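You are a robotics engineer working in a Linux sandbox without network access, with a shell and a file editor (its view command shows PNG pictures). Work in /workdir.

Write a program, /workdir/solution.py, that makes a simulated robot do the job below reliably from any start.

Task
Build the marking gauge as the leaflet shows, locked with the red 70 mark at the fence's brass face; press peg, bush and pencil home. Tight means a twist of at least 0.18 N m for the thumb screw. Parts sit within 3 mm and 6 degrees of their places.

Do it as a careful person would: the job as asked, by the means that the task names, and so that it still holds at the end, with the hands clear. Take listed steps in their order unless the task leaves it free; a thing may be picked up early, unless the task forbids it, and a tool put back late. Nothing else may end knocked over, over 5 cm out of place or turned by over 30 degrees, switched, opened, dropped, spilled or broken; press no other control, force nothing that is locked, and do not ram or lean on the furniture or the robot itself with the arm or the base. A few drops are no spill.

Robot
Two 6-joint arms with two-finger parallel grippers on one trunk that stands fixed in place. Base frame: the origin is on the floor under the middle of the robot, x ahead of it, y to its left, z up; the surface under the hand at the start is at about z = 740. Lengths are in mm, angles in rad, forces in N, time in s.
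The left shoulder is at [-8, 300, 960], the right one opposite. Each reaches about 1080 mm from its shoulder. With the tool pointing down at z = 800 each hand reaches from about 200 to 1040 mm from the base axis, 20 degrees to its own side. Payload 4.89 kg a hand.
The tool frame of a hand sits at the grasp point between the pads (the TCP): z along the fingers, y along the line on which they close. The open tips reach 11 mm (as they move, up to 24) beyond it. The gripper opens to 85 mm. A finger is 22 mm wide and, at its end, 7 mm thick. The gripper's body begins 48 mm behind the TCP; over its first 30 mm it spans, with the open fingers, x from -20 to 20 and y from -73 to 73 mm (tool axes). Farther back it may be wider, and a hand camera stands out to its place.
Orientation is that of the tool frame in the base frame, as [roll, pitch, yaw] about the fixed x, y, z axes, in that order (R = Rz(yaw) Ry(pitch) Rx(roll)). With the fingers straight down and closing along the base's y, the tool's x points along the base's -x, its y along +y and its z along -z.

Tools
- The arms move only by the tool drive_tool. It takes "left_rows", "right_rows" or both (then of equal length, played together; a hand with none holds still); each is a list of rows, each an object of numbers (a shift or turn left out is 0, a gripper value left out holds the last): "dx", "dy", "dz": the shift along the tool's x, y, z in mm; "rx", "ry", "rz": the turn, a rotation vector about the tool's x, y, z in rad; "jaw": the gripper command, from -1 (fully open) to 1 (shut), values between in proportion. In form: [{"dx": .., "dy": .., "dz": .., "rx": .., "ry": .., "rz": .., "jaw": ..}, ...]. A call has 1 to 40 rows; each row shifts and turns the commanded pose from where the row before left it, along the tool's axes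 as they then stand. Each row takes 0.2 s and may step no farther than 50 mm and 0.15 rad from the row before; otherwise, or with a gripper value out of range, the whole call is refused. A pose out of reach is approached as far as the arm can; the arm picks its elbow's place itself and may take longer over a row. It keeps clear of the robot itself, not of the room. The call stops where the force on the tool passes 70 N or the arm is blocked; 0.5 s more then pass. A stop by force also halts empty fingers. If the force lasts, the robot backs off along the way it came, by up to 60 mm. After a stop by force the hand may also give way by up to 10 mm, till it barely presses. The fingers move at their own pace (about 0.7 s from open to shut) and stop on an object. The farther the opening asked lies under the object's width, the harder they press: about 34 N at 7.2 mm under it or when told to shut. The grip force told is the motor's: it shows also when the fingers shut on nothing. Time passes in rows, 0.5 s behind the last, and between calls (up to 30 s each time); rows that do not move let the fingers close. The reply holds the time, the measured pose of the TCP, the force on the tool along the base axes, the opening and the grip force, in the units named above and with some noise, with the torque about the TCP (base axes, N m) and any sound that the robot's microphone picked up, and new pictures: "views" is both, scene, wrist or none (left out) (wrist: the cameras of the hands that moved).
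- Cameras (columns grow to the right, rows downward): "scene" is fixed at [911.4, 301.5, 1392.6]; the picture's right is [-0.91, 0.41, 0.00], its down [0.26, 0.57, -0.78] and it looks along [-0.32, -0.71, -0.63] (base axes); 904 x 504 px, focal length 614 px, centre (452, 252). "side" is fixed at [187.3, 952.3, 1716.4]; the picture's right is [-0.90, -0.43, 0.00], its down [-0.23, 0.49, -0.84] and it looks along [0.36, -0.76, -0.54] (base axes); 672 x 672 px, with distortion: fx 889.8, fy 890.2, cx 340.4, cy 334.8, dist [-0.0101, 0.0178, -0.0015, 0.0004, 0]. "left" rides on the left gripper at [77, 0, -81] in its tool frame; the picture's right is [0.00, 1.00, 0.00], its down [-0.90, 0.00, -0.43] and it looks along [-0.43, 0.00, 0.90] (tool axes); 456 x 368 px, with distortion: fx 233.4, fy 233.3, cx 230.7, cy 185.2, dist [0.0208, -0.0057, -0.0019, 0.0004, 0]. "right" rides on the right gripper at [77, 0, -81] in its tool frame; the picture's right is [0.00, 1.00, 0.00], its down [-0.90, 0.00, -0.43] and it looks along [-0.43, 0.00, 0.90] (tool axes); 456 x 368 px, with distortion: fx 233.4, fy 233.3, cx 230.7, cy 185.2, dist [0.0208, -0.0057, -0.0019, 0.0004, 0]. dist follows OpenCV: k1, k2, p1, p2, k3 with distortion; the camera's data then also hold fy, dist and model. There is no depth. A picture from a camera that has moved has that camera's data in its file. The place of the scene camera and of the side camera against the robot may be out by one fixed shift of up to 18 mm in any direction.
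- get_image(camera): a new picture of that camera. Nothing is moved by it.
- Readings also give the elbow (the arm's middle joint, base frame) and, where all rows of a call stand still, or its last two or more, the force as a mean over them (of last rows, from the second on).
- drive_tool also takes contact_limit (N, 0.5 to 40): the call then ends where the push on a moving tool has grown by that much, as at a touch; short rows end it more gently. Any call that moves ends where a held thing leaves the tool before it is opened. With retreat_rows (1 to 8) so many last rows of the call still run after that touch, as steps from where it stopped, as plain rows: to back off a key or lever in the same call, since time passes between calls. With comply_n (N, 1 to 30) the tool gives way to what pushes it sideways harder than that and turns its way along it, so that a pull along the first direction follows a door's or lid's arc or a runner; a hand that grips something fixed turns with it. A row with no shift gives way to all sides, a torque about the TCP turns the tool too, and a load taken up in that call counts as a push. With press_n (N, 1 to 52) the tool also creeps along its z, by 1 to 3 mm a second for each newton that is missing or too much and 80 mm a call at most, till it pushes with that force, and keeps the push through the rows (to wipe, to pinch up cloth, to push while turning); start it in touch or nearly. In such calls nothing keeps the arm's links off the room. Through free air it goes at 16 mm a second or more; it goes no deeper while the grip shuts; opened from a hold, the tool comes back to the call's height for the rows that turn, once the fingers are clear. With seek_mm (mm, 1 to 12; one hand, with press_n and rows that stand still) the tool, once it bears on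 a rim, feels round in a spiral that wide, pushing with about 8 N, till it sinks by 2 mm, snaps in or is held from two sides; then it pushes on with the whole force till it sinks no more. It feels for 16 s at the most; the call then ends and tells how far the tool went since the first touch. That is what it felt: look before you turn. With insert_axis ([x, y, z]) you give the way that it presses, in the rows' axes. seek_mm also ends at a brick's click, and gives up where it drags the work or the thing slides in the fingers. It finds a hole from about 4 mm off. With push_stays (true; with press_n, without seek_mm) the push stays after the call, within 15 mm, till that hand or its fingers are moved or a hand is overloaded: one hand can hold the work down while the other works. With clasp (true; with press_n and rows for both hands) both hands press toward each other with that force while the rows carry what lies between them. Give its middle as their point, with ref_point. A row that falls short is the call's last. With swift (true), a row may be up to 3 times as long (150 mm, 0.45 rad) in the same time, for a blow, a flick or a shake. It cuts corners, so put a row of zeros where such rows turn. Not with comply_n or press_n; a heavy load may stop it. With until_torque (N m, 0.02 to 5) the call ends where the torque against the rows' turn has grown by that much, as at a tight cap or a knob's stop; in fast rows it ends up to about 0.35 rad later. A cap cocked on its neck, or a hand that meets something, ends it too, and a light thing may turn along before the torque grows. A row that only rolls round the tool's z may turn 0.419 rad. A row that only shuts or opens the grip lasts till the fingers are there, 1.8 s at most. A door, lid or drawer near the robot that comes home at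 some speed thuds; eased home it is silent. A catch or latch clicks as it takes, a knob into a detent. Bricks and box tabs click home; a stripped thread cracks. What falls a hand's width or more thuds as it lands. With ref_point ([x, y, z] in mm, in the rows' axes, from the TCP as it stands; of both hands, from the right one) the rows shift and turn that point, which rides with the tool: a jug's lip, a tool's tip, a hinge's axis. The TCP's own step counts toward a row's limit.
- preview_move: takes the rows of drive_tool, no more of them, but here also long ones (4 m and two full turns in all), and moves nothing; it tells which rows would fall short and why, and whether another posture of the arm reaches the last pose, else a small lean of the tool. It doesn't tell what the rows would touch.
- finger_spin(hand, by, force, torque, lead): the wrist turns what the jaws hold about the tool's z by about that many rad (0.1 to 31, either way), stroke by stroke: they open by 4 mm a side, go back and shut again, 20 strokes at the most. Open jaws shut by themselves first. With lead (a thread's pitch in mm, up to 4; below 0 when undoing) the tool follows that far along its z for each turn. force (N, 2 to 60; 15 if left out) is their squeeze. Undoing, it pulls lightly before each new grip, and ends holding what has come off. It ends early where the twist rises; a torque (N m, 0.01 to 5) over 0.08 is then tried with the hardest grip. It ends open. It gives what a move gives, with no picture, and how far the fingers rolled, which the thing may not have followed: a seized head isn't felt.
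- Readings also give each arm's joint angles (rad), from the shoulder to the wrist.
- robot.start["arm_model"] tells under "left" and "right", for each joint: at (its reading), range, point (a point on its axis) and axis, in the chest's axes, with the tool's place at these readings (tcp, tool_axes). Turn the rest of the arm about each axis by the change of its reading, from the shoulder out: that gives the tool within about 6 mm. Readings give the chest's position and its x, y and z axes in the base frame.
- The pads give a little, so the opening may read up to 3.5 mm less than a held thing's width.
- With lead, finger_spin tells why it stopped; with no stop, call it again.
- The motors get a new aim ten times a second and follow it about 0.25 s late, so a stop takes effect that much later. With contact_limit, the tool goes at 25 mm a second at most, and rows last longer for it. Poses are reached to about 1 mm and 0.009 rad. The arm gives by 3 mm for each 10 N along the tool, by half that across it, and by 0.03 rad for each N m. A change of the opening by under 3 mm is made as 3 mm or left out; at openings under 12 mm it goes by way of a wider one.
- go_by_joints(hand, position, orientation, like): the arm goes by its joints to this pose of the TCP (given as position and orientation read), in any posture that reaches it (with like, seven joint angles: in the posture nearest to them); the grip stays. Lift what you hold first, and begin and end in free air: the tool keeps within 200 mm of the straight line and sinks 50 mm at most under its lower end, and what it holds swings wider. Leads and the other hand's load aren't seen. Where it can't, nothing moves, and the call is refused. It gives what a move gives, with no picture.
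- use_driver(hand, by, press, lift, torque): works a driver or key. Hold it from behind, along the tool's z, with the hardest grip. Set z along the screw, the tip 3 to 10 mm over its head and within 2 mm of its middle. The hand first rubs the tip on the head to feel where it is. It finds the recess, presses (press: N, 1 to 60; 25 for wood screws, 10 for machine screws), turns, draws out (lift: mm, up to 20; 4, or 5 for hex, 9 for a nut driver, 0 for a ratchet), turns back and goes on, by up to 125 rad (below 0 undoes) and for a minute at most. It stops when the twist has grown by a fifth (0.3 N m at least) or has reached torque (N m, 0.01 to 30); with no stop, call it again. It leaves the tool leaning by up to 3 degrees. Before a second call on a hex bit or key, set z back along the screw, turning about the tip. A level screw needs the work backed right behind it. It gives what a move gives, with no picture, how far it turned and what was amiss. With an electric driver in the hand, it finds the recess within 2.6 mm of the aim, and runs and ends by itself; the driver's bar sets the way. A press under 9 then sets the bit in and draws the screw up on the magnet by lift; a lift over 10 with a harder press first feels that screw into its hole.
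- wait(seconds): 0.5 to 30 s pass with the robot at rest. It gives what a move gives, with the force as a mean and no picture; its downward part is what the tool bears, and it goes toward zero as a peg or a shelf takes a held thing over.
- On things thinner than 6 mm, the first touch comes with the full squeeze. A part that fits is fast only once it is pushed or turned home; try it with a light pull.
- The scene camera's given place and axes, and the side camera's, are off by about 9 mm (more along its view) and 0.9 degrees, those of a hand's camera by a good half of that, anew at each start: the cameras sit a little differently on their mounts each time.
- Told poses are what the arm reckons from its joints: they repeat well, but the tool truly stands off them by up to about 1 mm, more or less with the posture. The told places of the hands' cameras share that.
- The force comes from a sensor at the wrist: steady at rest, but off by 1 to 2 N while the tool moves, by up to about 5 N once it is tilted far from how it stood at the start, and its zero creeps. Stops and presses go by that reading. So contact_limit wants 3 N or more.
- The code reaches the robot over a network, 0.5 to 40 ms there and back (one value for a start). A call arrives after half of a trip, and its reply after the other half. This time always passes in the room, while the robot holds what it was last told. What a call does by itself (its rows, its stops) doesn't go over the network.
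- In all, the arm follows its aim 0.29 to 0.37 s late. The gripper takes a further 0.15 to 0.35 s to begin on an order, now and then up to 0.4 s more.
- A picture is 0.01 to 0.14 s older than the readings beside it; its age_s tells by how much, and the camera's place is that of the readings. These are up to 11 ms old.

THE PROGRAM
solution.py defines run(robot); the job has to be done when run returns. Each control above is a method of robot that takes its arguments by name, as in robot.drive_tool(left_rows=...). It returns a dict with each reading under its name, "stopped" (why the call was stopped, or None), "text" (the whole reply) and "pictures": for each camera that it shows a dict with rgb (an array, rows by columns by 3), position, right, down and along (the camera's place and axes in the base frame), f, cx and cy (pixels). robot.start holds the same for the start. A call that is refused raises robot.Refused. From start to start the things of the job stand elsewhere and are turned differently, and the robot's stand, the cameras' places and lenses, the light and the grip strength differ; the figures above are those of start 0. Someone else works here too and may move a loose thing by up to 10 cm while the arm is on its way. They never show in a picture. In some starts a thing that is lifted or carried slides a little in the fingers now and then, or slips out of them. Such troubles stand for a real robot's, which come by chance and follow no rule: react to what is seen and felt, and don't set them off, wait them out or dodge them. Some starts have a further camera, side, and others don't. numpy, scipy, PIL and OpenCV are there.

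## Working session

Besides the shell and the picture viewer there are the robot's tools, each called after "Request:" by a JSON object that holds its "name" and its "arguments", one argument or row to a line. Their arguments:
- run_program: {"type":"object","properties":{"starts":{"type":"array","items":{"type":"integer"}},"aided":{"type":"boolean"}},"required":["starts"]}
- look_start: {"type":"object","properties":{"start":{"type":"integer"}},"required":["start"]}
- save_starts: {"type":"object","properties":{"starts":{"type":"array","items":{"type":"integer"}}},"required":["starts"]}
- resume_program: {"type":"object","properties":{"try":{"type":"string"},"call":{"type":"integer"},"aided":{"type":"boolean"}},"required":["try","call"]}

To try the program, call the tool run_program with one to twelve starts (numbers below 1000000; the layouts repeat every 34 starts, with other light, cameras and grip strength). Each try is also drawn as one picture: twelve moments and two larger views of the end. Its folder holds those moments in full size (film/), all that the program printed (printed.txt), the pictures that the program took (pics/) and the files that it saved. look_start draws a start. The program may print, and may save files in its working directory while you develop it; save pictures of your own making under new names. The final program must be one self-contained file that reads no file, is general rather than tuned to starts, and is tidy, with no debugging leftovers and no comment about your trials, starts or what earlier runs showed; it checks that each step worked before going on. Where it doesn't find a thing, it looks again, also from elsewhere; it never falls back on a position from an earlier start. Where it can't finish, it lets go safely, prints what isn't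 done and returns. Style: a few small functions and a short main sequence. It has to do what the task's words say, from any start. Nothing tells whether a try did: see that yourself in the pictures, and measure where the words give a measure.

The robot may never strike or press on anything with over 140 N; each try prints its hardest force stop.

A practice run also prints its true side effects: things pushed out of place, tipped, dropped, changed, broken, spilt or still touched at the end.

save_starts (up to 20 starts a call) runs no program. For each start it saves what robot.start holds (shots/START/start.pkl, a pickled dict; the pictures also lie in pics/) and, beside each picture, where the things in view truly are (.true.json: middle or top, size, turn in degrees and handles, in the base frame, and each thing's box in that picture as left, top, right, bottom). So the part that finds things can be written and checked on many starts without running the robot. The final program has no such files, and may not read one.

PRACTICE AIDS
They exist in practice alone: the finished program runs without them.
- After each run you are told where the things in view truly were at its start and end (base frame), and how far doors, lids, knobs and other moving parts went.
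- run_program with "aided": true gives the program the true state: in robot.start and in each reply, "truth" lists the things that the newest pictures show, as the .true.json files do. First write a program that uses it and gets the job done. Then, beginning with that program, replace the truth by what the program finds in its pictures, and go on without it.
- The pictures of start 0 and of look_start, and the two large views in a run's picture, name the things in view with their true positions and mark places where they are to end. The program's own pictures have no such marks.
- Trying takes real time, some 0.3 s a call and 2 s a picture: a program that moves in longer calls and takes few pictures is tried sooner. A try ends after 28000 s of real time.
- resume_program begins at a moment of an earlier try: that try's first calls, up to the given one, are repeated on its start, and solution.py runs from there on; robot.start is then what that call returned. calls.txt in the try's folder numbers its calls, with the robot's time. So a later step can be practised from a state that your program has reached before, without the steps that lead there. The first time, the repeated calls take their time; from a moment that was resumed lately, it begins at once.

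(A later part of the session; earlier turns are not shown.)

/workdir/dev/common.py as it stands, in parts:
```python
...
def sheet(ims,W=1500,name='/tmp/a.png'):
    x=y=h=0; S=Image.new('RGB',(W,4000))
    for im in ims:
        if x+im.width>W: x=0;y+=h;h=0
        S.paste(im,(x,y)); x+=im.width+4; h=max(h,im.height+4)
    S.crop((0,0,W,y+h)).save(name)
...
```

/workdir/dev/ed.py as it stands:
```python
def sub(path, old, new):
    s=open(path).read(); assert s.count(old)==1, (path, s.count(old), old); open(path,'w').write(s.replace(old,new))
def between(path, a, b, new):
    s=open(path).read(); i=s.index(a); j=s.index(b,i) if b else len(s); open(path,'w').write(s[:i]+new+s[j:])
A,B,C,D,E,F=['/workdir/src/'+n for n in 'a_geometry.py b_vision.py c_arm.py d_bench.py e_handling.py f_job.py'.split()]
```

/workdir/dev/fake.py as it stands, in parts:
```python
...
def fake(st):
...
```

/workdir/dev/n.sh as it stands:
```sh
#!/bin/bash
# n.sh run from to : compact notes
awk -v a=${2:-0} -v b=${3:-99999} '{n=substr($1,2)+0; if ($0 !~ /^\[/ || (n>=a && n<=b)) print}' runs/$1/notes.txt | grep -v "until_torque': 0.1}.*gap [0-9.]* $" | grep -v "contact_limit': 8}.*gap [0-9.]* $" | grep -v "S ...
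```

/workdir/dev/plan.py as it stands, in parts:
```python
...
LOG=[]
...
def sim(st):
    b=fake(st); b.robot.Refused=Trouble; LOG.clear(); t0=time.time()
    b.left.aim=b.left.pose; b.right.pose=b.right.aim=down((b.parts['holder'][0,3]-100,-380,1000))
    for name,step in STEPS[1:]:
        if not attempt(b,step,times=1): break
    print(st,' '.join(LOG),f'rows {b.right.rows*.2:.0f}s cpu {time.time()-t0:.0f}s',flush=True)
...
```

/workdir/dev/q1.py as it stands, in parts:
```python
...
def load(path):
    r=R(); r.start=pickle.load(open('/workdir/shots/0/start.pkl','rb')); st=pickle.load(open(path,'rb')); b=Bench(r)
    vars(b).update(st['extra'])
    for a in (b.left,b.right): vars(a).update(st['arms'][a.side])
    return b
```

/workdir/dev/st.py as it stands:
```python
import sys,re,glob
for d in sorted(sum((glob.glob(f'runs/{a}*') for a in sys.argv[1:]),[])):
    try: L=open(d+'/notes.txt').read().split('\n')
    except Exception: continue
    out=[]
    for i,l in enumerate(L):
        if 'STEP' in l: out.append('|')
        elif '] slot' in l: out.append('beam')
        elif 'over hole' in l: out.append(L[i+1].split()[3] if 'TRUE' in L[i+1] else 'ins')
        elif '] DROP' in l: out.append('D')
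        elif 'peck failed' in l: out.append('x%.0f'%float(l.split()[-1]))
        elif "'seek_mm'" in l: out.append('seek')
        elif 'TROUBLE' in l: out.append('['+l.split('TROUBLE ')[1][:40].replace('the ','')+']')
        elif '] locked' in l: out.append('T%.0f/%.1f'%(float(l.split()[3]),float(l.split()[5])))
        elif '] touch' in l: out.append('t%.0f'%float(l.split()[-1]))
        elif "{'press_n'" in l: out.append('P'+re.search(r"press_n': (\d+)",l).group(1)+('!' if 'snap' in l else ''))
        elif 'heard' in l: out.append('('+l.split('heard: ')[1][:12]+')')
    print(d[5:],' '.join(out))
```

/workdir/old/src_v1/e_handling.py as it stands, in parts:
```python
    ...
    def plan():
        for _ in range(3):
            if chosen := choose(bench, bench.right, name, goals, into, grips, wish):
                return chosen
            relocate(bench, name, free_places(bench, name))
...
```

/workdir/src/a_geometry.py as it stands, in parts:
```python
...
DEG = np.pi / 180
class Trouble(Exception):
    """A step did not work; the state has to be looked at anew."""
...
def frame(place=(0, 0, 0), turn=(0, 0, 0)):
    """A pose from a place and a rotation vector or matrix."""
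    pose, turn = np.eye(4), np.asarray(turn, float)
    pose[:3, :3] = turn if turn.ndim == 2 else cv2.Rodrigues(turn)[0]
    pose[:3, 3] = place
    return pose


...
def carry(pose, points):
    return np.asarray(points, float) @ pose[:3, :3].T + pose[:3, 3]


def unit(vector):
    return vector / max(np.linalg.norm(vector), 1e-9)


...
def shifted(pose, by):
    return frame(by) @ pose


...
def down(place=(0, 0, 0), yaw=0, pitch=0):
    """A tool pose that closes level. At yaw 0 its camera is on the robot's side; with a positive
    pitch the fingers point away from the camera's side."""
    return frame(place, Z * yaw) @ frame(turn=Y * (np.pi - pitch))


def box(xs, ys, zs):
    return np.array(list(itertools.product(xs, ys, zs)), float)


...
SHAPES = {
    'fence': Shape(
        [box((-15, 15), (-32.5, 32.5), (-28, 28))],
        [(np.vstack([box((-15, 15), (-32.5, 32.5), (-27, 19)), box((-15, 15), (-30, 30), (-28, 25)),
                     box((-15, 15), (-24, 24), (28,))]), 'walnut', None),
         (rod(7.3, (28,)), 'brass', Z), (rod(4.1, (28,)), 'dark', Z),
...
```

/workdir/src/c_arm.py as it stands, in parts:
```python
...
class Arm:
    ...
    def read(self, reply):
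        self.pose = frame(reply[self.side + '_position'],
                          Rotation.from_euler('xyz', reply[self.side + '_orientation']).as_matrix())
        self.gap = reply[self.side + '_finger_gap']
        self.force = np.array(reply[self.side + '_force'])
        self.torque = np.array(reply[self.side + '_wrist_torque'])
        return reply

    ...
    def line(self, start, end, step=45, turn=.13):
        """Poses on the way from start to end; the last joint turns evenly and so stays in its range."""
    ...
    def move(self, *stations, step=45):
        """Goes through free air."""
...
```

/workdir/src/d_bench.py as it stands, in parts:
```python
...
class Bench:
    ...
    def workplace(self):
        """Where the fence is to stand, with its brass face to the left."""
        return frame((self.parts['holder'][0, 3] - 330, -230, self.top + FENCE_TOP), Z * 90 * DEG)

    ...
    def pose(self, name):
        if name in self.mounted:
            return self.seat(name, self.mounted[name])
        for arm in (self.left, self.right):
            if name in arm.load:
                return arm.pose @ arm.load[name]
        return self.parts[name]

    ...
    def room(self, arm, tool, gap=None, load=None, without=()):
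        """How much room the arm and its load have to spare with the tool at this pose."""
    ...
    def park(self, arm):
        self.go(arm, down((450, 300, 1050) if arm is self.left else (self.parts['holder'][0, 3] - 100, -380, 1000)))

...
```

Request:
{"name": "run_program", "arguments": {
  "starts": [49,53,37,39,42,45],
  "aided": true
}}

```text
start 49: the program ran to its end; ended at 754 s after 496 calls; force stops 0; side effects: none; picture: runs/035_start49/film.png
truly, at the start (base frame, mm): gauge fence middle [601.0, -299.0, 768.0], turned 125.0 degrees; gauge beam middle [790.0, -71.0, 749.0], turned 29.0 degrees; thumb screw middle [745.0, -172.0, 753.0], turned -45.0 degrees; stop peg middle [835.0, -453.0, 775.0], turned -90.0 degrees; pencil bush middle [807.0, -291.0, 749.0], turned 114.0 degrees; pencil stub middle [834.0, -410.0, 786.0], turned -90.0 degrees; handle knob middle [630.0, 90.0, 751.0], turned -90.0 degrees; orange nail tin middle [700.0, 52.0, 769.0], turned -113.0 degrees; yellow nail tin middle [700.0, 130.0, 769.0], turned -130.0 degrees; black nail tin middle [778.0, 52.0, 769.0], turned -79.0 degrees; white nail tin middle [778.0, 130.0, 769.0], turned -96.0 degrees; blue nail tin middle [856.0, 52.0, 769.0], turned -45.0 degrees; red nail tin middle [856.0, 130.0, 769.0], turned -62.0 degrees
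truly, at the end (base frame, mm): gauge fence middle [503.0, -230.0, 768.0], turned -89.0 degrees; gauge beam middle [503.0, -231.0, 767.0], turned -90.0 degrees; thumb screw middle [503.0, -230.0, 797.0], turned 143.0 degrees; stop peg middle [503.0, -146.0, 776.0], turned 44.0 degrees; pencil bush middle [502.0, -316.0, 773.0], turned 77.0 degrees; pencil stub middle [502.0, -316.0, 788.0], turned -105.0 degrees; handle knob middle [630.0, 90.0, 751.0], turned -90.0 degrees; orange nail tin middle [700.0, 52.0, 769.0], turned -113.0 degrees; yellow nail tin middle [700.0, 130.0, 769.0], turned -130.0 degrees; black nail tin middle [778.0, 52.0, 769.0], turned -79.0 degrees; white nail tin middle [778.0, 130.0, 769.0], turned -96.0 degrees; blue nail tin middle [856.0, 52.0, 769.0], turned -45.0 degrees; red nail tin middle [856.0, 130.0, 769.0], turned -62.0 degrees
Mishap: the fence has slipped out of the fingers.
Mishap: the screw has slipped out of the fingers.
Mishap: the bush has slipped out of the fingers.
Mishap: the bush has slipped out of the fingers.

start 53: the program ran to its end; ended at 1098 s after 729 calls; force stops 0; side effects: none; picture: runs/035_start53/film.png
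truly, at the start (base frame, mm): gauge fence middle [626.0, -225.0, 768.0], turned 78.0 degrees; gauge beam middle [683.0, -85.0, 749.0], turned 162.0 degrees; thumb screw middle [606.0, -444.0, 753.0], turned -27.0 degrees; stop peg middle [735.0, -503.0, 775.0], turned -90.0 degrees; pencil bush middle [643.0, -319.0, 750.0], turned 30.0 degrees; pencil stub middle [734.0, -460.0, 786.0], turned -90.0 degrees; orange nail tin middle [600.0, 2.0, 769.0], turned -113.0 degrees; yellow nail tin middle [600.0, 80.0, 769.0], turned -130.0 degrees; handle knob middle [530.0, 40.0, 751.0], turned -90.0 degrees; black nail tin middle [678.0, 2.0, 769.0], turned -79.0 degrees; white nail tin middle [678.0, 80.0, 769.0], turned -96.0 degrees; blue nail tin middle [756.0, 2.0, 769.0], turned -45.0 degrees; red nail tin middle [756.0, 80.0, 769.0], turned -62.0 degrees; tote floor middle [610.0, 270.0, 747.0], turned -90.0 degrees; long divider middle [735.0, 240.0, 764.0], turned -90.0 degrees; tote side middle [775.0, 240.0, 764.0], turned -90.0 degrees
truly, at the end (base frame, mm): gauge fence middle [452.0, -229.0, 768.0], turned -90.0 degrees; gauge beam middle [452.0, -229.0, 767.0], turned -90.0 degrees; thumb screw middle [452.0, -229.0, 797.0], turned 79.0 degrees; stop peg middle [452.0, -144.0, 776.0], turned -170.0 degrees; pencil bush middle [452.0, -314.0, 773.0], turned 165.0 degrees; pencil stub middle [452.0, -314.0, 788.0], turned -91.0 degrees; handle knob middle [530.0, 40.0, 751.0], turned -90.0 degrees; orange nail tin middle [600.0, 2.0, 769.0], turned -113.0 degrees; yellow nail tin middle [600.0, 80.0, 769.0], turned -130.0 degrees; black nail tin middle [678.0, 2.0, 769.0], turned -79.0 degrees; white nail tin middle [678.0, 80.0, 769.0], turned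 -96.0 degrees; blue nail tin middle [756.0, 2.0, 769.0], turned -45.0 degrees; tote floor middle [610.0, 270.0, 747.0], turned -90.0 degrees; long divider middle [735.0, 240.0, 764.0], turned -90.0 degrees
Mishap: the beam has slipped out of the fingers.
Mishap: the fence has slipped out of the fingers.
Mishap: the screw has slipped out of the fingers.
Mishap: the peg has slipped out of the fingers.
Mishap: the peg is not in the fingers.
Mishap: the peg is not in the fingers.
Mishap: the peg is not in the fingers.
Mishap: the peg is not in the fingers.
Mishap: the peg is not found where it can be gripped.
Mishap: the peg has slipped out of the fingers.
Mishap: the bush has slipped out of the fingers.
Mishap: the bush has slipped out of the fingers.
Mishap: the pencil has slipped out of the fingers.
Mishap: the pencil has slipped out of the fingers.

start 37: the program ran to its end; ended at 877 s after 575 calls; force stops 0; side effects: none; picture: runs/035_start37/film.png
truly, at the start (base frame, mm): gauge fence middle [561.0, -317.0, 768.0], turned -146.0 degrees; gauge beam middle [707.0, -184.0, 749.0], turned -103.0 degrees; thumb screw middle [717.0, -586.0, 753.0], turned -76.0 degrees; stop peg middle [735.0, -503.0, 775.0], turned -90.0 degrees; pencil bush middle [716.0, -110.0, 768.0], turned 178.0 degrees; pencil stub middle [734.0, -460.0, 786.0], turned -90.0 degrees; orange nail tin middle [600.0, 2.0, 769.0], turned -113.0 degrees; yellow nail tin middle [600.0, 80.0, 769.0], turned -130.0 degrees; black nail tin middle [678.0, 2.0, 769.0], turned -79.0 degrees; handle knob middle [530.0, 40.0, 751.0], turned -90.0 degrees; white nail tin middle [678.0, 80.0, 769.0], turned -96.0 degrees; blue nail tin middle [756.0, 2.0, 769.0], turned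 -45.0 degrees; red nail tin middle [756.0, 80.0, 769.0], turned -62.0 degrees; tote floor middle [610.0, 270.0, 747.0], turned -90.0 degrees; long divider middle [735.0, 240.0, 764.0], turned -90.0 degrees; tote side middle [775.0, 240.0, 764.0], turned -90.0 degrees
truly, at the end (base frame, mm): gauge fence middle [352.0, -233.0, 768.0], turned -92.0 degrees; gauge beam middle [352.0, -234.0, 767.0], turned -91.0 degrees; thumb screw middle [352.0, -233.0, 797.0], turned -73.0 degrees; stop peg middle [354.0, -149.0, 776.0], turned 28.0 degrees; pencil bush middle [350.0, -319.0, 773.0], turned 118.0 degrees; pencil stub middle [350.0, -319.0, 788.0], turned -58.0 degrees; handle knob middle [530.0, 40.0, 751.0], turned -90.0 degrees; orange nail tin middle [600.0, 2.0, 769.0], turned -113.0 degrees; yellow nail tin middle [600.0, 80.0, 769.0], turned -130.0 degrees; black nail tin middle [678.0, 2.0, 769.0], turned -79.0 degrees; white nail tin middle [678.0, 80.0, 769.0], turned -96.0 degrees; blue nail tin middle [756.0, 2.0, 769.0], turned -45.0 degrees
Mishap: the fence has slipped out of the fingers.
Mishap: the beam has slipped out of the fingers.
Mishap: the screw has slipped out of the fingers.
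Mishap: the screw has slipped out of the fingers.
Mishap: the bush has slipped out of the fingers.
Mishap: the bush has slipped out of the fingers.
Mishap: the bush is not found where it can be gripped.
Mishap: the pencil has slipped out of the fingers.

start 39: the program ran to its end; ended at 945 s after 636 calls; force stops 0; side effects: none; picture: runs/035_start39/film.png
truly, at the start (base frame, mm): gauge fence middle [653.0, -179.0, 768.0], turned -65.0 degrees; gauge beam middle [763.0, -161.0, 749.0], turned 72.0 degrees; thumb screw middle [628.0, -414.0, 753.0], turned -15.0 degrees; stop peg middle [735.0, -453.0, 775.0], turned -90.0 degrees; pencil bush middle [757.0, -96.0, 754.0], turned 157.0 degrees; pencil stub middle [734.0, -410.0, 786.0], turned -90.0 degrees; orange nail tin middle [600.0, 52.0, 769.0], turned -113.0 degrees; yellow nail tin middle [600.0, 130.0, 769.0], turned -130.0 degrees; handle knob middle [530.0, 90.0, 751.0], turned -90.0 degrees; black nail tin middle [678.0, 52.0, 769.0], turned -79.0 degrees; white nail tin middle [678.0, 130.0, 769.0], turned -96.0 degrees; blue nail tin middle [756.0, 52.0, 769.0], turned -45.0 degrees; red nail tin middle [756.0, 130.0, 769.0], turned -62.0 degrees; tote floor middle [610.0, 320.0, 747.0], turned -90.0 degrees; long divider middle [735.0, 290.0, 764.0], turned -90.0 degrees; tote side middle [775.0, 290.0, 764.0], turned -90.0 degrees
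truly, at the end (base frame, mm): gauge fence middle [351.0, -234.0, 768.0], turned -88.0 degrees; gauge beam middle [351.0, -235.0, 767.0], turned -89.0 degrees; thumb screw middle [351.0, -234.0, 797.0], turned -121.0 degrees; stop peg middle [349.0, -150.0, 776.0], turned -106.0 degrees; pencil bush middle [353.0, -320.0, 773.0], turned 84.0 degrees; pencil stub middle [353.0, -320.0, 788.0], turned -133.0 degrees; handle knob middle [530.0, 90.0, 751.0], turned -90.0 degrees; orange nail tin middle [600.0, 52.0, 769.0], turned -113.0 degrees; yellow nail tin middle [600.0, 130.0, 769.0], turned -130.0 degrees; black nail tin middle [678.0, 52.0, 769.0], turned -79.0 degrees; white nail tin middle [678.0, 130.0, 769.0], turned -96.0 degrees; blue nail tin middle [756.0, 52.0, 769.0], turned -45.0 degrees
Mishap: the fence has slipped out of the fingers.
Mishap: the beam has slipped out of the fingers.
Mishap: the screw has slipped out of the fingers.
Mishap: the screw has slipped out of the fingers.
Mishap: the screw is not found where it can be gripped.
Mishap: the peg has slipped out of the fingers.
Mishap: the peg has slipped out of the fingers.
Mishap: the bush has slipped out of the fingers.
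Mishap: the bush has slipped out of the fingers.
Mishap: the pencil has slipped out of the fingers.

start 42: the program ran to its end; ended at 3155 s after 2193 calls; force stops 0; side effects: pg beam was dropped, not set down; pg screw was dropped, not set down; picture: runs/035_start42/film.png
truly, at the start (base frame, mm): gauge fence middle [747.0, -534.0, 768.0], turned 169.0 degrees; gauge beam middle [874.0, -501.0, 749.0], turned 87.0 degrees; thumb screw middle [772.0, -250.0, 753.0], turned -50.0 degrees; stop peg middle [835.0, -503.0, 775.0], turned -90.0 degrees; pencil bush middle [771.0, -431.0, 750.0], turned -175.0 degrees; pencil stub middle [834.0, -460.0, 786.0], turned -90.0 degrees; orange nail tin middle [700.0, 2.0, 769.0], turned -113.0 degrees; handle knob middle [630.0, 40.0, 751.0], turned -90.0 degrees; yellow nail tin middle [700.0, 80.0, 769.0], turned -130.0 degrees; black nail tin middle [778.0, 2.0, 769.0], turned -79.0 degrees; white nail tin middle [778.0, 80.0, 769.0], turned -96.0 degrees; blue nail tin middle [856.0, 2.0, 769.0], turned -45.0 degrees; red nail tin middle [856.0, 80.0, 769.0], turned -62.0 degrees
truly, at the end (base frame, mm): gauge fence middle [490.0, -213.0, 768.0], turned 81.0 degrees; gauge beam middle [491.0, -203.0, 767.0], turned 80.0 degrees; thumb screw middle [490.0, -213.0, 798.0], turned 62.0 degrees; stop peg middle [835.0, -503.0, 775.0], turned -90.0 degrees; pencil bush middle [771.0, -433.0, 750.0], turned -124.0 degrees; pencil stub middle [834.0, -460.0, 786.0], turned -90.0 degrees; handle knob middle [630.0, 40.0, 751.0], turned -90.0 degrees; orange nail tin middle [700.0, 2.0, 769.0], turned -113.0 degrees; yellow nail tin middle [700.0, 80.0, 769.0], turned -130.0 degrees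; black nail tin middle [778.0, 2.0, 769.0], turned -79.0 degrees; white nail tin middle [778.0, 80.0, 769.0], turned -96.0 degrees; blue nail tin middle [856.0, 2.0, 769.0], turned -45.0 degrees; red nail tin middle [856.0, 80.0, 769.0], turned -62.0 degrees; tote floor middle [710.0, 270.0, 747.0], turned -90.0 degrees
Mishap: the beam has slipped out of the fingers.
Mishap: the beam is not where it was.
Mishap: the fence stands the other way round.
Mishap: the screw has slipped out of the fingers.
Mishap: the screw has slipped out of the fingers.
Mishap: the mark does not stay at the brass face.
Mishap: the mark does not stay at the brass face.
Mishap: the mark does not stay at the brass face.
Mishap: the mark does not stay at the brass face.
Mishap: the mark does not stay at the brass face.
Mishap: the mark does not stay at the brass face.
Mishap: the mark does not stay at the brass face.
Mishap: the mark does not stay at the brass face.
Mishap: the mark does not stay at the brass face.
Mishap: the mark does not stay at the brass face.
Mishap: the mark does not stay at the brass face.
Mishap: the mark does not stay at the brass face.
Not done: thumb screw tight at the mark; peg; turning the gauge; bush; pencil

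start 45: the program ran to its end; ended at 828 s after 786 calls; force stops 0; side effects: none; picture: runs/035_start45/film.png
truly, at the start (base frame, mm): gauge fence middle [613.0, -558.0, 768.0], turned 137.0 degrees; gauge beam middle [566.0, -407.0, 749.0], turned 140.0 degrees; thumb screw middle [635.0, -283.0, 753.0], turned 66.0 degrees; stop peg middle [735.0, -603.0, 775.0], turned -90.0 degrees; pencil bush middle [775.0, -433.0, 750.0], turned -115.0 degrees; pencil stub middle [734.0, -560.0, 786.0], turned -90.0 degrees; handle knob middle [530.0, -60.0, 751.0], turned -90.0 degrees; orange nail tin middle [600.0, -98.0, 769.0], turned -113.0 degrees; yellow nail tin middle [600.0, -20.0, 769.0], turned -130.0 degrees; black nail tin middle [678.0, -98.0, 769.0], turned -79.0 degrees; white nail tin middle [678.0, -20.0, 769.0], turned -96.0 degrees; marking gauge leaflet middle [923.0, -431.0, 873.0], turned -88.0 degrees; blue nail tin middle [756.0, -98.0, 769.0], turned -45.0 degrees; red nail tin middle [756.0, -20.0, 769.0], turned -62.0 degrees
truly, at the end (base frame, mm): gauge fence middle [305.0, -229.0, 768.0], turned 88.0 degrees; gauge beam middle [305.0, -229.0, 767.0], turned 89.0 degrees; thumb screw middle [572.0, -112.0, 750.0], turned 35.0 degrees; stop peg middle [735.0, -603.0, 775.0], turned -90.0 degrees; pencil bush middle [775.0, -433.0, 750.0], turned -115.0 degrees; pencil stub middle [734.0, -560.0, 786.0], turned -90.0 degrees; handle knob middle [530.0, -60.0, 751.0], turned -90.0 degrees; orange nail tin middle [600.0, -98.0, 769.0], turned -113.0 degrees; yellow nail tin middle [600.0, -20.0, 769.0], turned -130.0 degrees; black nail tin middle [678.0, -98.0, 769.0], turned -79.0 degrees; white nail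 tin middle [678.0, -20.0, 769.0], turned -96.0 degrees; tote floor middle [610.0, 170.0, 747.0], turned -90.0 degrees
Mishap: the beam has slipped out of the fingers.
Mishap: the fence has slipped out of the fingers.
Mishap: the screw has slipped out of the fingers.
Mishap: the screw has slipped out of the fingers.
Mishap: the screw is not found where it can be gripped.
Mishap: the screw is not found where it can be gripped.
Mishap: the screw is not found where it can be gripped.
Mishap: the screw is not found where it can be gripped.
Mishap: the screw is not found where it can be gripped.
Mishap: the screw is not found where it can be gripped.
Mishap: the screw is not found where it can be gripped.
Mishap: the screw is not found where it can be gripped.
Mishap: the screw is not found where it can be gripped.
Mishap: the screw is not found where it can be gripped.
Mishap: the screw is not found where it can be gripped.
Mishap: the screw is not found where it can be gripped.
Not done: thumb screw tight at the mark; peg; turning the gauge; bush; pencil
```

```bash
cd /workdir && python3 dev/st.py 035_start42 | cut -c1-900; W=190 dev/n.sh 035_start42 57 420 | grep -v "gripped\|take " | head -110
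```

```text
035_start42 | | (thud) D [beam has slipped out of fingers] [beam is not where it was] [fence stands other way round] beam x3 x4 x3 | (thud) D [screw has slipped out of fingers] D [screw has slipped out of fingers] screw T31/1.5 T35/1.5 T32/1.5 [mark does not stay at brass face] T34/1.5 T29/1.5 T28/1.5 [mark does not stay at brass face] T31/1.5 T28/1.5 T31/1.5 [mark does not stay at brass face] T33/1.5 T28/1.5 T29/1.5 [mark does not stay at brass face] T31/1.5 T32/1.5 T30/1.5 [mark does not stay at brass face] T34/1.5 T32/1.5 T31/1.5 [mark does not stay at brass face] T35/1.5 T29/1.5 T30/1.5 [mark does not stay at brass face] T32/1.5 T29/1.5 T28/1.5 [mark does not stay at brass face] T34/1.5 T32/1.5 T28/1.5 [mark does not stay at brass face] T33/1.5 T30/1.5 T30/1.5 [mark does not stay at brass face] T34/1.5 T30/1.5 T34/1.5 [mark does not stay at brass face] T30/1.5 T29/1.5 T32/1.5 [mark d
[57] found fence [ 746.9 -534. 767.1] yaw 169 tilt 0 [0.94]
[57] TRUE fence [747, -534, 768] 169 0
[57] found beam [ 873. -500.8 748.6] yaw 86.7 tilt 0 [0.92]
[57] TRUE beam [874, -501, 749] 87 0
[57] found screw [ 771.9 -250.3 752.1] yaw -49.5 tilt 90 [0.96, 0, 0.13, 0]
[57] TRUE screw [772, -250, 753] -50 90
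[57] found bush [ 771. -431.2 748.9] yaw -176.6 tilt 80.4 [0.87, 0.48, 0, 0]
[57] TRUE bush [771, -431, 750] -175 80
[57] STEP beam through the fence
[60] spot right fence [ 747.4 -533.2 767.1] yaw 169.9 tilt 0 0.92 moved [ 0.5 0.8 -0. ]
[60] TRUE fence [747, -534, 768] 169 0
[71] right {cl: 4} [508, -230.2, 796.3] F [-0.2, 0.2, 1] gap 30 stopped in row 11 (right hand): TOUCH
[76] spot right beam [ 873.6 -500.4 748.6] yaw 87 tilt 0 0.92 moved [ 0.6 0.3 -0. ]
[76] TRUE beam [874, -501, 749] 87 0
[82] right {} [563.4, -205.9, 903.4] F [0.3, -1.1, -0.2] gap 36 heard: thud
[84] DROP beam [563.1, -175.6, 977]
[84] TROUBLE the beam has slipped out of the fingers
[95] found beam [ 659. -202.8 748.6] yaw 90.8 tilt 0 [0.85]
[95] TRUE beam [659, -202, 749] 91 180
[98] spot right beam [ 659.2 -202.8 748.6] yaw 90.8 tilt 0 0.92 moved [ 0.2 -0. 0. ]
[98] TRUE beam [659, -202, 749] 91 180
[108] right {cl: 4} [504.7, -90.4, 766] F [0.4, 0.4, -0.3] gap 22 stopped in row 11 (right hand): TOUCH
[113] spot right fence [ 504.1 -230. 767.1] yaw 89.9 tilt 0 0.82 moved [-0.7 0. -0. ]
[113] TRUE fence [504, -230, 768] 90 0
[119] spot left beam [508.6 -85.6 748.6] yaw 91.2 tilt 0 0.13 moved [ 3.8 4.4 -0. ]
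[119] TRUE beam [554, -99, 750] 94 180
[119] TROUBLE the beam is not where it was
[120] right {cl: 4} [504.1, -230.2, 776.1] F [0.1, -0.5, 0.2] gap 66 stopped in row 3 (right hand): TOUCH
[131] found beam [ 595.2 -107.4 748.6] yaw 96 tilt 0 [0.88]
[131] TRUE beam [595, -107, 749] 96 180
[139] found fence [ 503.9 -230.3 767.1] yaw -90.3 tilt 0 [0.87]
[139] TRUE fence [504, -230, 768] 90 0
[142] spot right fence [ 504. -230.2 767.1] yaw -90.3 tilt 0 0.95 moved [ 0. 0.1 -0. ]
[142] TRUE fence [504, -230, 768] 90 0
[142] TROUBLE the fence stands the other way round
[145] spot right beam [ 595.5 -107.8 748.6] yaw 96 tilt 0 0.9 moved [ 0.3 -0.4 0. ]
[145] TRUE beam [595, -107, 749] 96 180
[158] right {cl: 4} [505.4, -89.9, 766.9] F [-0.1, -0.1, 0.8] gap 22 stopped in row 11 (right hand): TOUCH
[163] spot right fence [ 504.1 -229.8 767.1] yaw 90 tilt 0 0.81 moved [ 0.1 0.4 -0. ]
[163] TRUE fence [504, -230, 768] 90 0
[169] spot left beam [506.2 -90.6 748.6] yaw 89.9 tilt 0 0.93 moved [ 1.5 -0.6 0. ]
[169] TRUE beam [506, -90, 749] 90 180
[179] slot [ 504.1 -229.8 769. ] seen [ 504.7 -229.8 769. ] end [ 503.9 -207.1 769.1] seen [ 503.1 -207. 769.1]
[179] TRUE fence [504, -230, 768] 90 0
[179] TRUE beam [503, -106, 770] 90 180
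[181] left {cl: 9} [506.1, -23.5, 784.4] F [-0.4, 2.1, -1.6] gap 22 stopped in row 9 (left hand): TOUCH
[181] peck failed (0, 0) 3.25
[181] TRUE beam [505, -117, 770] 90 180
[181] TRUE fence [505, -232, 768] 90 0
[181] TRUE beam [505, -117, 770] 90 180
[186] left {cl: 9} [506.4, -24.1, 785.8] F [-0.6, 1.3, -1.2] gap 22 stopped in row 9 (left hand): TOUCH
[186] peck failed (1.6, 0) 3.85
[186] TRUE beam [506, -118, 771] 90 180
[186] TRUE fence [504, -233, 768] 90 0
[186] TRUE beam [506, -118, 771] 90 180
[193] left {cl: 9} [506.1, -23.4, 783.1] F [-1.5, 0.2, -1.1] gap 22 stopped in row 9 (left hand): TOUCH
[193] peck failed (-1.6, 0) 3.15
[193] TRUE beam [506, -117, 768] 90 180
[193] TRUE fence [504, -232, 768] 90 0
[193] TRUE beam [506, -117, 768] 90 180
[197] left {cl: 9} [502.8, -29.2, 784.5] F [0.3, 1.2, -1.5] gap 22 
[198] left {cl: 20} [502.8, -133.7, 783.9] F [2.7, 2.4, -3.1] gap 22 
[200] inserted [ 2.9 1.1 -4.1] [-3.1 -0.3 0.8]
[200] TRUE fence [503, -230, 768] 90 0
[200] TRUE beam [503, -227, 768] 91 179
[204] STEP thumb screw tight at the mark
[206] spot right fence [ 501.7 -229.8 767.5] yaw 90.3 tilt 0.3 0.78 moved [-1.6 0.5 -0. ]
[206] TRUE fence [502, -229, 768] 90 0
[209] spot right screw [ 773. -250.9 752.1] yaw -49.7 tilt 90 0.91 moved [ 1.1 -0.6 -0. ]
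[209] TRUE screw [772, -250, 753] -50 90
[217] right {} [645.8, -228.5, 980.4] F [1.2, -1, -0.7] gap 40.4 heard: thud
[219] DROP screw [639.5, -225.3, 987.4]
[219] TROUBLE the screw has slipped out of the fingers
[229] found screw [ 695.3 -313. 748.9] yaw 125.1 tilt 71.6 [0.96, 0, 0, 0]
[229] TRUE screw [695, -313, 750] 36 72
[231] spot right fence [ 501.4 -229.6 767.5] yaw 90.3 tilt 0.3 0.76 moved [-0.3 0.1 -0. ]
[231] TRUE fence [502, -229, 768] 90 0
[234] spot right screw [ 695.3 -312.5 748.9] yaw 124.9 tilt 71.6 0.91 moved [-0.1 0.4 -0. ]
[234] TRUE screw [695, -313, 750] 36 72
[244] right {} [688.9, -321.5, 861.4] F [0.5, 0, -0.2] gap 0 stopped in row 6 (right hand): the held thing left the tool
[246] DROP screw [690.9, -324.8, 870.4]
[246] TROUBLE the screw has slipped out of the fingers
[256] found screw [ 689.5 -308. 752.1] yaw 123.8 tilt 90 [0.94, 0, 0, 0]
[256] TRUE screw [690, -308, 753] 34 90
[258] spot right fence [ 501.4 -229.9 767.5] yaw 90.8 tilt 0.3 0.77 moved [ 0.1 -0.3 0. ]
[258] TRUE fence [502, -229, 768] 90 0
[261] spot right screw [ 689.5 -307.5 752.1] yaw 123.5 tilt 90 0.91 moved [-0.1 0.5 -0. ]
[261] TRUE screw [690, -308, 753] 34 90
[277] over hole [ 501.2 -229.7 823.5] yaw -180 tilt 0.4 beam [ 501.4 -229.9 766.7] yaw 90 tilt 0.3
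[277] TRUE screw [501, -230, 824] 99 0
[277] TRUE beam [502, -227, 768] 90 180
[277] TRUE fence [502, -229, 768] 90 0
[279] right {cl: 9} [488.4, -226.3, 827.3] F [0.8, -1.4, 0.1] gap 26 
[284] spot right screw [ 500.1 -229.3 800.2] yaw -178.3 tilt 0.3 0.86 moved [-1.5 0.6 0. ]
[284] TRUE screw [502, -229, 802] 100 0
[352] right {'until_torque': 0.1} [500.7, -228.4, 828.6] F [1.5, -0.7, 0] gap 25.6 stopped in row 3 (right hand): the torque grew by the amount asked
[357] right {'until_torque': 0.12} [500.7, -228.2, 828.5] F [0.2, -0.3, -0.4] gap 25.6 stopped in row 9 (right hand): the torque grew by the amount asked
[361] locked 31 off 1.5
[361] TRUE fence [500, -228, 768] 87 0
[361] TRUE beam [501, -217, 767] 89 179
[361] TRUE screw [500, -228, 796] -115 0
[395] right {'until_torque': 0.1} [500.2, -228.1, 828.6] F [0, 0.1, 0] gap 25.6 stopped in row 7 (right hand): the torque grew by the amount asked
[400] right {'until_torque': 0.12} [500.3, -228, 828.7] F [-0.2, 0.2, -0.7] gap 26 stopped in row 7 (right hand): the torque grew by the amount asked
[412] locked 35 off 1.5
[412] TRUE fence [500, -227, 768] 87 0
[412] TRUE beam [500, -213, 767] 89 180
[412] TRUE screw [500, -228, 796] -120 0
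```

```bash
cd /workdir && W=190 dev/n.sh 035_start45 190 330 | grep -v "gripped" | head -50
```

```text
[198] DROP screw [460.5, -264.1, 871.4]
[198] TROUBLE the screw has slipped out of the fingers
[208] found screw [ 403.5 -215. 790.1] yaw 75.4 tilt 90 [0.1, 0, 0, 0.29, 0.17]
[208] TRUE screw [572, -112, 750] 35 72
[226] found screw [ 399.1 -230.1 797.1] yaw -119.3 tilt 180 [0.1, 0, 0, 0.36, 0.14]
[226] TRUE screw [572, -112, 750] 35 72
[244] found screw [ 390.7 -234.1 790.1] yaw -143.1 tilt 90 [0.27, 0, 0.12, 0.28, 0.18]
[244] TRUE screw [572, -112, 750] 35 72
[246] spot right fence [ 404.8 -229.7 768.3] yaw 88.2 tilt 0.1 0.87 moved [-0.6 0.2 -0. ]
[246] TRUE fence [404, -230, 768] 89 0
[257] found screw [ 357.1 -233.6 797.1] yaw -111.8 tilt 180 [0.1, 0, 0.17, 0.35, 0.17]
[257] TRUE screw [572, -112, 750] 35 72
[275] found screw [ 357.1 -233.6 797.1] yaw -111.2 tilt 180 [0.07, 0, 0.14, 0.26, 0.1]
[275] TRUE screw [572, -112, 750] 35 72
[293] found screw [ 356.2 -228.5 750.4] yaw -170.7 tilt 71.6 [0.31, 0, 0.14, 0.27, 0.1]
[293] TRUE screw [572, -112, 750] 35 72
[295] spot right fence [ 355.1 -229.1 768.3] yaw 88.6 tilt 0.1 0.87 moved [ 0.2 0.6 -0. ]
[295] TRUE fence [355, -229, 768] 89 0
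[306] found screw None [0, 0, 0, 0]
[306] TRUE screw [572, -112, 750] 35 72
[324] found screw [ 309.4 -218.8 790. ] yaw 89.4 tilt 90 [0, 0, 0, 0.19, 0.05]
[324] TRUE screw [572, -112, 750] 35 72
```

```bash
cd /workdir && cat dev/fake.py; cat > dev/plan2.py <<'E'
__name__='x'
exec(open('/workdir/dev/plan.py').read())
_fo=Arm.follow; H={}
def follow(self,poses,**o):
    for n,h in self.load.items():
        if self.side=='right' and len(poses)>4 and np.linalg.norm((poses[0]-poses[-1])[:2,3])>40:
            z=[carry(p@h,SHAPES[n].points)[:,2].min()-self.top for p in poses]
            LOG.append(f'^{max(z):.0f}')
    return _fo(self,poses,**o)
Arm.follow=follow
_n=note
def note(*a):
    if a[0]=='take': LOG.append(a[1])
    elif a[0]=='TROUBLE': _n(*a)
for st in (map(int,sys.argv[1:]) if sys.argv[1:] else range(34)): sim(st)
E
export OMP_NUM_THREADS=1; timeout 560 python3 dev/plan2.py
```

```text
exec(open('/workdir/dev/common.py').read())
def note(*a): print(*a)
class R: pass
def alltruth(st):
    th={}
    for f in glob.glob(f'/workdir/shots/{st%34}/pics/*.true.json'):
        for t in json.load(open(f))['things']: th[t['name']]=t
    return th
def truepose(name,t):
    s=SHAPES[name]; mid=(s.points.min(0)+s.points.max(0))/2
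    if s.round: T=frame(turn=Z*(t['yaw']+180)*DEG)@frame(turn=Y*t['tilt']*DEG)
    else: T=frame(turn=Z*t['yaw']*DEG)
    return shifted(T,np.array(t['centre'])-carry(T,mid))
FOOT={3:(74,86,6),8:(102,50,-4.4),11:(102,40,-4),26:(122,40,.8),29:(122,190,1.3),5:(110,40,1.8),23:(108,70,-2.5),31:(122,40,-1.8),0:(108,100,3.3),21:(122,40,-6.7)}
def fake(st):
    r=R(); r.start=pickle.load(open(f'/workdir/shots/{st}/start.pkl','rb'))
    b=Bench(r); t=truth0(st); x,y,_=t['peg']['centre']; b.top=740.
    h=b.parts['holder']=frame((x,y,776))
    for n in ('peg','pencil'): b.parts[n]=h@frame(Y*HOLES[n])
    for n in ('fence','beam','screw','bush'): b.parts[n]=truepose(n,t[n])
    fx,fy,sl=FOOT.get(st,(100,190,0)); way=unit(np.array([sl,100,0.]))
    b.planes=[(np.array([x,y-141,740.]),Y),(np.array([x+fx,y+fy,740.]),np.cross(Z,way)*np.sin(b.LEAFLET_LEAN)+Z*np.cos(b.LEAFLET_LEAN))]
    b.clutter=cKDTree(np.vstack([rod(21,[0],x+dx,y+dy) for dx in (-135,-57,21) for dy in (505,583)]+[rod(14,[0],x-205,y+543)])[:,:2])
    b.left.pose=b.left.aim=down((450,300,1050)); b.right.pose=b.right.aim=down((x-190,y+80,930))
    return b
0 beam ^18 fence ^138 fence beam screw ^94 peg ^64 bush ^142 pencil ^67 rows 281s cpu 4s
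1 fence ^18 beam ^138 fence beam screw ^94 peg ^64 bush ^57 pencil ^67 rows 286s cpu 5s
2 beam ^18 fence ^138 fence beam screw ^96 peg ^64 bush ^18 bush ^70 pencil ^67 rows 306s cpu 4s
3 bush ^34 fence ^18 beam ^18 fence beam screw ^93 peg ^64 bush ^142 pencil ^67 rows 310s cpu 4s
4 beam ^18 fence ^48 fence beam screw ^93 peg ^64 bush ^72 pencil ^67 rows 278s cpu 4s
5 fence ^18 beam ^48 fence beam screw ^93 peg ^64 bush ^54 bush ^57 pencil ^67 rows 292s cpu 14s
6 beam ^18 fence ^88 fence beam screw ^96 peg ^64 bush ^57 pencil ^67 rows 288s cpu 3s
7 fence ^18 beam ^88 fence beam screw ^94 peg ^64 bush ^18 bush ^72 pencil ^67 rows 283s cpu 4s
8 fence ^18 beam ^138 fence beam screw ^214 peg ^64 bush ^18 bush ^72 pencil ^67 rows 296s cpu 7s
9 beam ^18 fence ^48 fence beam screw ^99 peg ^64 bush ^57 pencil ^67 rows 269s cpu 3s
10 fence ^18 beam ^88 fence beam screw ^99 peg ^64 bush ^102 pencil ^67 rows 277s cpu 3s
11 beam ^18 fence ^18 fence beam screw ^99 peg ^64 bush ^57 pencil ^67 rows 281s cpu 3s
12 fence ^18 beam ^88 fence beam screw ^99 peg ^64 bush ^88 bush ^72 pencil ^67 rows 295s cpu 3s
13 fence ^18 beam ^18 fence beam screw ^48 screw ^99 peg ^64 bush ^72 pencil ^67 rows 302s cpu 4s
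14 fence ^18 beam ^18 fence beam screw ^99 peg ^64 bush ^88 bush ^57 pencil ^67 rows 284s cpu 5s
15 fence ^18 beam ^18 fence beam screw ^18 screw ^169 peg ^64 bush ^18 bush ^67 pencil ^67 rows 300s cpu 6s
16 fence ^18 beam ^18 fence beam screw ^99 peg ^64 bush ^57 pencil ^67 rows 270s cpu 3s
17 fence ^18 beam ^88 fence beam screw ^18 screw ^96 peg ^64 bush ^57 pencil ^67 rows 286s cpu 5s
18 fence ^48 beam ^88 fence beam screw ^18 screw ^99 peg ^64 bush ^57 pencil ^67 rows 293s cpu 3s
19 beam ^18 fence ^18 fence beam screw ^99 peg ^64 bush ^57 pencil ^67 rows 279s cpu 3s
20 beam ^88 fence ^18 fence beam screw ^88 screw ^99 peg ^64 bush ^142 pencil ^67 rows 303s cpu 5s
21 fence ^18 beam ^88 fence beam screw ^208 peg ^64 bush ^18 bush ^70 pencil ^67 rows 299s cpu 5s
22 fence ^18 beam ^48 fence beam screw ^76 peg ^64 bush ^18 bush ^72 pencil ^67 rows 286s cpu 4s
23 beam ^18 fence ^48 fence beam screw ^138 screw ^99 peg ^64 bush ^62 pencil ^67 rows 292s cpu 6s
24 beam ^18 fence ^18 fence beam screw ^99 peg ^64 bush ^57 pencil ^67 rows 277s cpu 3s
25 fence ^18 beam ^18 fence beam screw ^96 peg ^64 bush ^57 pencil ^67 rows 280s cpu 3s
26 beam ^18 fence ^48 fence beam screw ^93 peg ^64 bush ^137 pencil ^67 rows 272s cpu 4s
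27 fence ^18 beam ^88 fence beam screw ^96 peg ^64 bush ^138 pencil ^67 rows 280s cpu 4s
28 beam ^18 fence ^18 fence beam screw ^18 screw ^99 peg ^64 bush ^102 pencil ^67 rows 291s cpu 5s
29 beam ^88 fence ^48 fence beam screw ^92 screw ^99 peg ^64 bush ^142 pencil ^67 rows 302s cpu 4s
30 fence ^18 beam ^88 fence beam screw ^93 peg ^64 bush ^57 pencil ^67 rows 276s cpu 4s
31 fence ^18 beam ^88 fence beam screw ^76 peg ^64 bush ^72 pencil ^67 rows 270s cpu 3s
32 fence ^18 beam ^88 fence beam screw ^48 screw ^93 peg ^64 bush ^48 bush ^70 pencil ^67 rows 313s cpu 5s
33 fence ^18 beam ^88 fence beam screw ^99 peg ^64 bush ^139 bush ^72 pencil ^67 rows 302s cpu 4s
```

```bash
cd /workdir && cat > /tmp/e.py <<'E'
exec(open('dev/ed.py').read())
between(D,"    def go(self","    def park(",'''    def routes(self, arm, start, target):
        """Lists of stations between two poses. A load goes round things rather than over them."""
        x, y = self.parts['holder'][:2, 3]
        level = max(start[2, 3], target[2, 3])
        yield []
        corners = box(x - np.arange(-40, 400, 60), y + np.arange(0, 480, 60), [level]) if arm.load else []
        for corner in sorted(corners, key=lambda corner: cdist([corner], [start[:3, 3], target[:3, 3]]).sum())[:40]:
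            before, after = frame(corner, start[:3, :3]), frame(corner, target[:3, :3])
            yield from ([before], [after], [before, after])
        middle = down((x - 250, -230 * arm.inward, 0), arm.inward * 30 * DEG)
        for by_middle, rise in itertools.product((0, 1), (0, 30, 70, 120)):
            yield [shifted(pose, Z * (level + rise - pose[2, 3])) for pose in (start, *[middle] * by_middle, target)]

    def go(self, arm, target):
        """Takes the tool to the target by the lowest free way."""
        start = arm.aim
        ends = min(self.room(arm, start), self.room(arm, target))
        for need in (min(12, ends - 1), min(3, ends - 3)):
            for route in self.routes(arm, start, target):
                stations = [start, *route, target]
                if all(self.room(arm, pose) > need for a, b in zip(stations, stations[1:]) for pose in arm.line(a, b, 15)):
                    return arm.move(*stations[1:], step=22 if arm.load else 45)
        raise Trouble(f'no free way for the {arm.side} arm')

''')
E
python3 /tmp/e.py; export OMP_NUM_THREADS=1; timeout 570 python3 dev/plan2.py
```

```text
0 beam ^18 fence ^138 fence beam screw ^94 peg ^64 bush ^72 pencil ^67 rows 288s cpu 4s
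1 fence ^18 beam ^138 fence beam screw ^94 peg ^65 bush ^57 pencil ^67 rows 290s cpu 5s
2 beam ^18 fence ^138 fence beam screw ^96 peg ^65 bush ^18 bush ^70 pencil ^67 rows 310s cpu 5s
3 bush ^34 fence ^18 beam ^18 fence beam screw ^93 peg ^65 bush ^57 pencil ^67 rows 312s cpu 4s
4 beam ^18 fence ^18 fence beam screw ^76 peg ^65 bush ^72 pencil ^67 rows 280s cpu 4s
5 fence ^18 beam ^48 fence beam screw ^93 peg ^64 bush ^54 bush ^57 pencil ^67 rows 296s cpu 16s
6 beam ^18 fence ^88 fence beam screw ^76 peg ^65 bush ^57 pencil ^67 rows 290s cpu 4s
7 fence ^18 beam ^18 fence beam screw ^94 peg ^64 bush ^18 bush ^72 pencil ^67 rows 286s cpu 4s
8 fence ^18 beam ^138 fence beam screw ^94 peg ^65 bush ^18 bush ^72 pencil ^67 rows 302s cpu 8s
9 beam ^18 fence ^18 fence beam screw ^99 peg ^64 bush ^57 pencil ^67 rows 271s cpu 3s
10 fence ^18 beam ^18 fence beam screw ^99 peg ^64 bush ^72 pencil ^67 rows 280s cpu 4s
11 beam ^18 fence ^18 fence beam screw ^99 peg ^65 bush ^57 pencil ^67 rows 286s cpu 3s
12 fence ^18 beam ^18 fence beam screw ^76 peg ^65 bush ^18 bush ^72 pencil ^67 rows 298s cpu 4s
13 fence ^18 beam ^18 fence beam screw ^48 screw ^99 peg ^65 bush ^72 pencil ^67 rows 305s cpu 4s
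14 fence ^18 beam ^18 fence beam screw ^76 peg ^64 bush ^18 bush ^57 pencil ^67 rows 286s cpu 4s
15 fence ^18 beam ^18 fence beam screw ^18 screw ^76 peg ^64 bush ^18 bush ^57 pencil ^67 rows 302s cpu 6s
16 fence ^18 beam ^18 fence beam screw ^99 peg ^64 bush ^57 pencil ^67 rows 272s cpu 3s
17 fence ^18 beam ^88 fence beam screw ^18 screw ^96 peg ^65 bush ^57 pencil ^67 rows 290s cpu 5s
18 fence ^18 beam ^88 fence beam screw ^18 screw ^99 peg ^65 bush ^57 pencil ^67 rows 298s cpu 4s
19 beam ^18 fence ^18 fence beam screw ^76 peg ^65 bush ^57 pencil ^67 rows 281s cpu 3s
20 beam ^18 fence ^18 fence beam screw ^18 screw ^76 peg ^65 bush ^72 pencil ^67 rows 310s cpu 6s
21 fence ^18 beam ^18 fence beam screw ^88 peg ^64 bush ^18 bush ^70 pencil ^67 rows 303s cpu 7s
22 fence ^18 beam ^18 fence beam screw ^76 peg ^64 bush ^18 bush ^72 pencil ^67 rows 288s cpu 5s
23 beam ^18 fence ^18 fence beam screw ^138 screw ^99 peg ^64 bush ^62 pencil ^67 rows 299s cpu 6s
24 beam ^18 fence ^18 fence beam screw ^99 peg ^65 bush ^57 pencil ^67 rows 281s cpu 2s
25 fence ^18 beam ^18 fence beam screw ^96 peg ^64 bush ^57 pencil ^67 rows 283s cpu 3s
26 beam ^18 fence ^18 fence beam screw ^93 peg ^65 bush ^67 pencil ^67 rows 276s cpu 4s
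27 fence ^18 beam ^88 fence beam screw ^96 peg ^65 bush ^68 pencil ^67 rows 286s cpu 6s
28 beam ^18 fence ^18 fence beam screw ^18 screw ^99 peg ^64 bush ^72 pencil ^67 rows 295s cpu 5s
29 beam ^18 fence ^18 fence beam screw ^19 screw ^99 peg ^65 bush ^72 pencil ^67 rows 307s cpu 5s
30 fence ^18 beam ^18 fence beam screw ^76 peg ^64 bush ^57 pencil ^67 rows 278s cpu 4s
31 fence ^18 beam ^88 fence beam screw ^76 peg ^65 bush ^72 pencil ^67 rows 275s cpu 4s
32 fence ^18 beam ^18 fence beam screw ^18 screw ^93 peg ^65 bush ^18 bush ^70 pencil ^67 rows 318s cpu 5s
33 fence ^18 beam ^18 fence beam screw ^76 peg ^65 bush ^18 bush ^72 pencil ^67 rows 304s cpu 4s
```

```bash
cd /workdir && cat > dev/map.py <<'E'
__name__='x'
exec(open('/workdir/dev/fake.py').read())
def draw(b,title=''):
    im=Image.new('RGB',(380,330),'white'); d=ImageDraw.Draw(im); x0,y0=b.parts['holder'][:2,3]
    P=lambda p:((y0+560-p[1])*.52,(x0+160-p[0])*.52)
    for n,T in list(b.parts.items())+[('fence',b.workplace()),('beam',b.workplace()@frame((140,0,0)))]:
        goal=not any(T is t for t in b.parts.values())
        for s in SHAPES[n].solids:
            h=cv2.convexHull(carry(T,s)[:,:2].astype(np.float32))[:,0]
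            d.polygon([P(p) for p in h],outline='gray' if goal else 'black',fill=None if goal else dict(fence='brown',beam='tan',holder='wheat',screw='gold',bush='gray',peg='black',pencil='red')[n])
    for p in b.clutter.data: d.point(P(p),'blue')
    for pt,n in b.planes:
        w=unit(np.cross(Z,n)); d.line([P(pt-w*600),P(pt+w*600)],'green')
    d.text((3,3),title,'red'); return im
if len(sys.argv)>1: sheet([draw(fake(int(s)),s) for s in sys.argv[1:]],1540)
E
python3 dev/map.py 0 1 2 5 6 8 17 18 27 31
```

```text
(no output)
```

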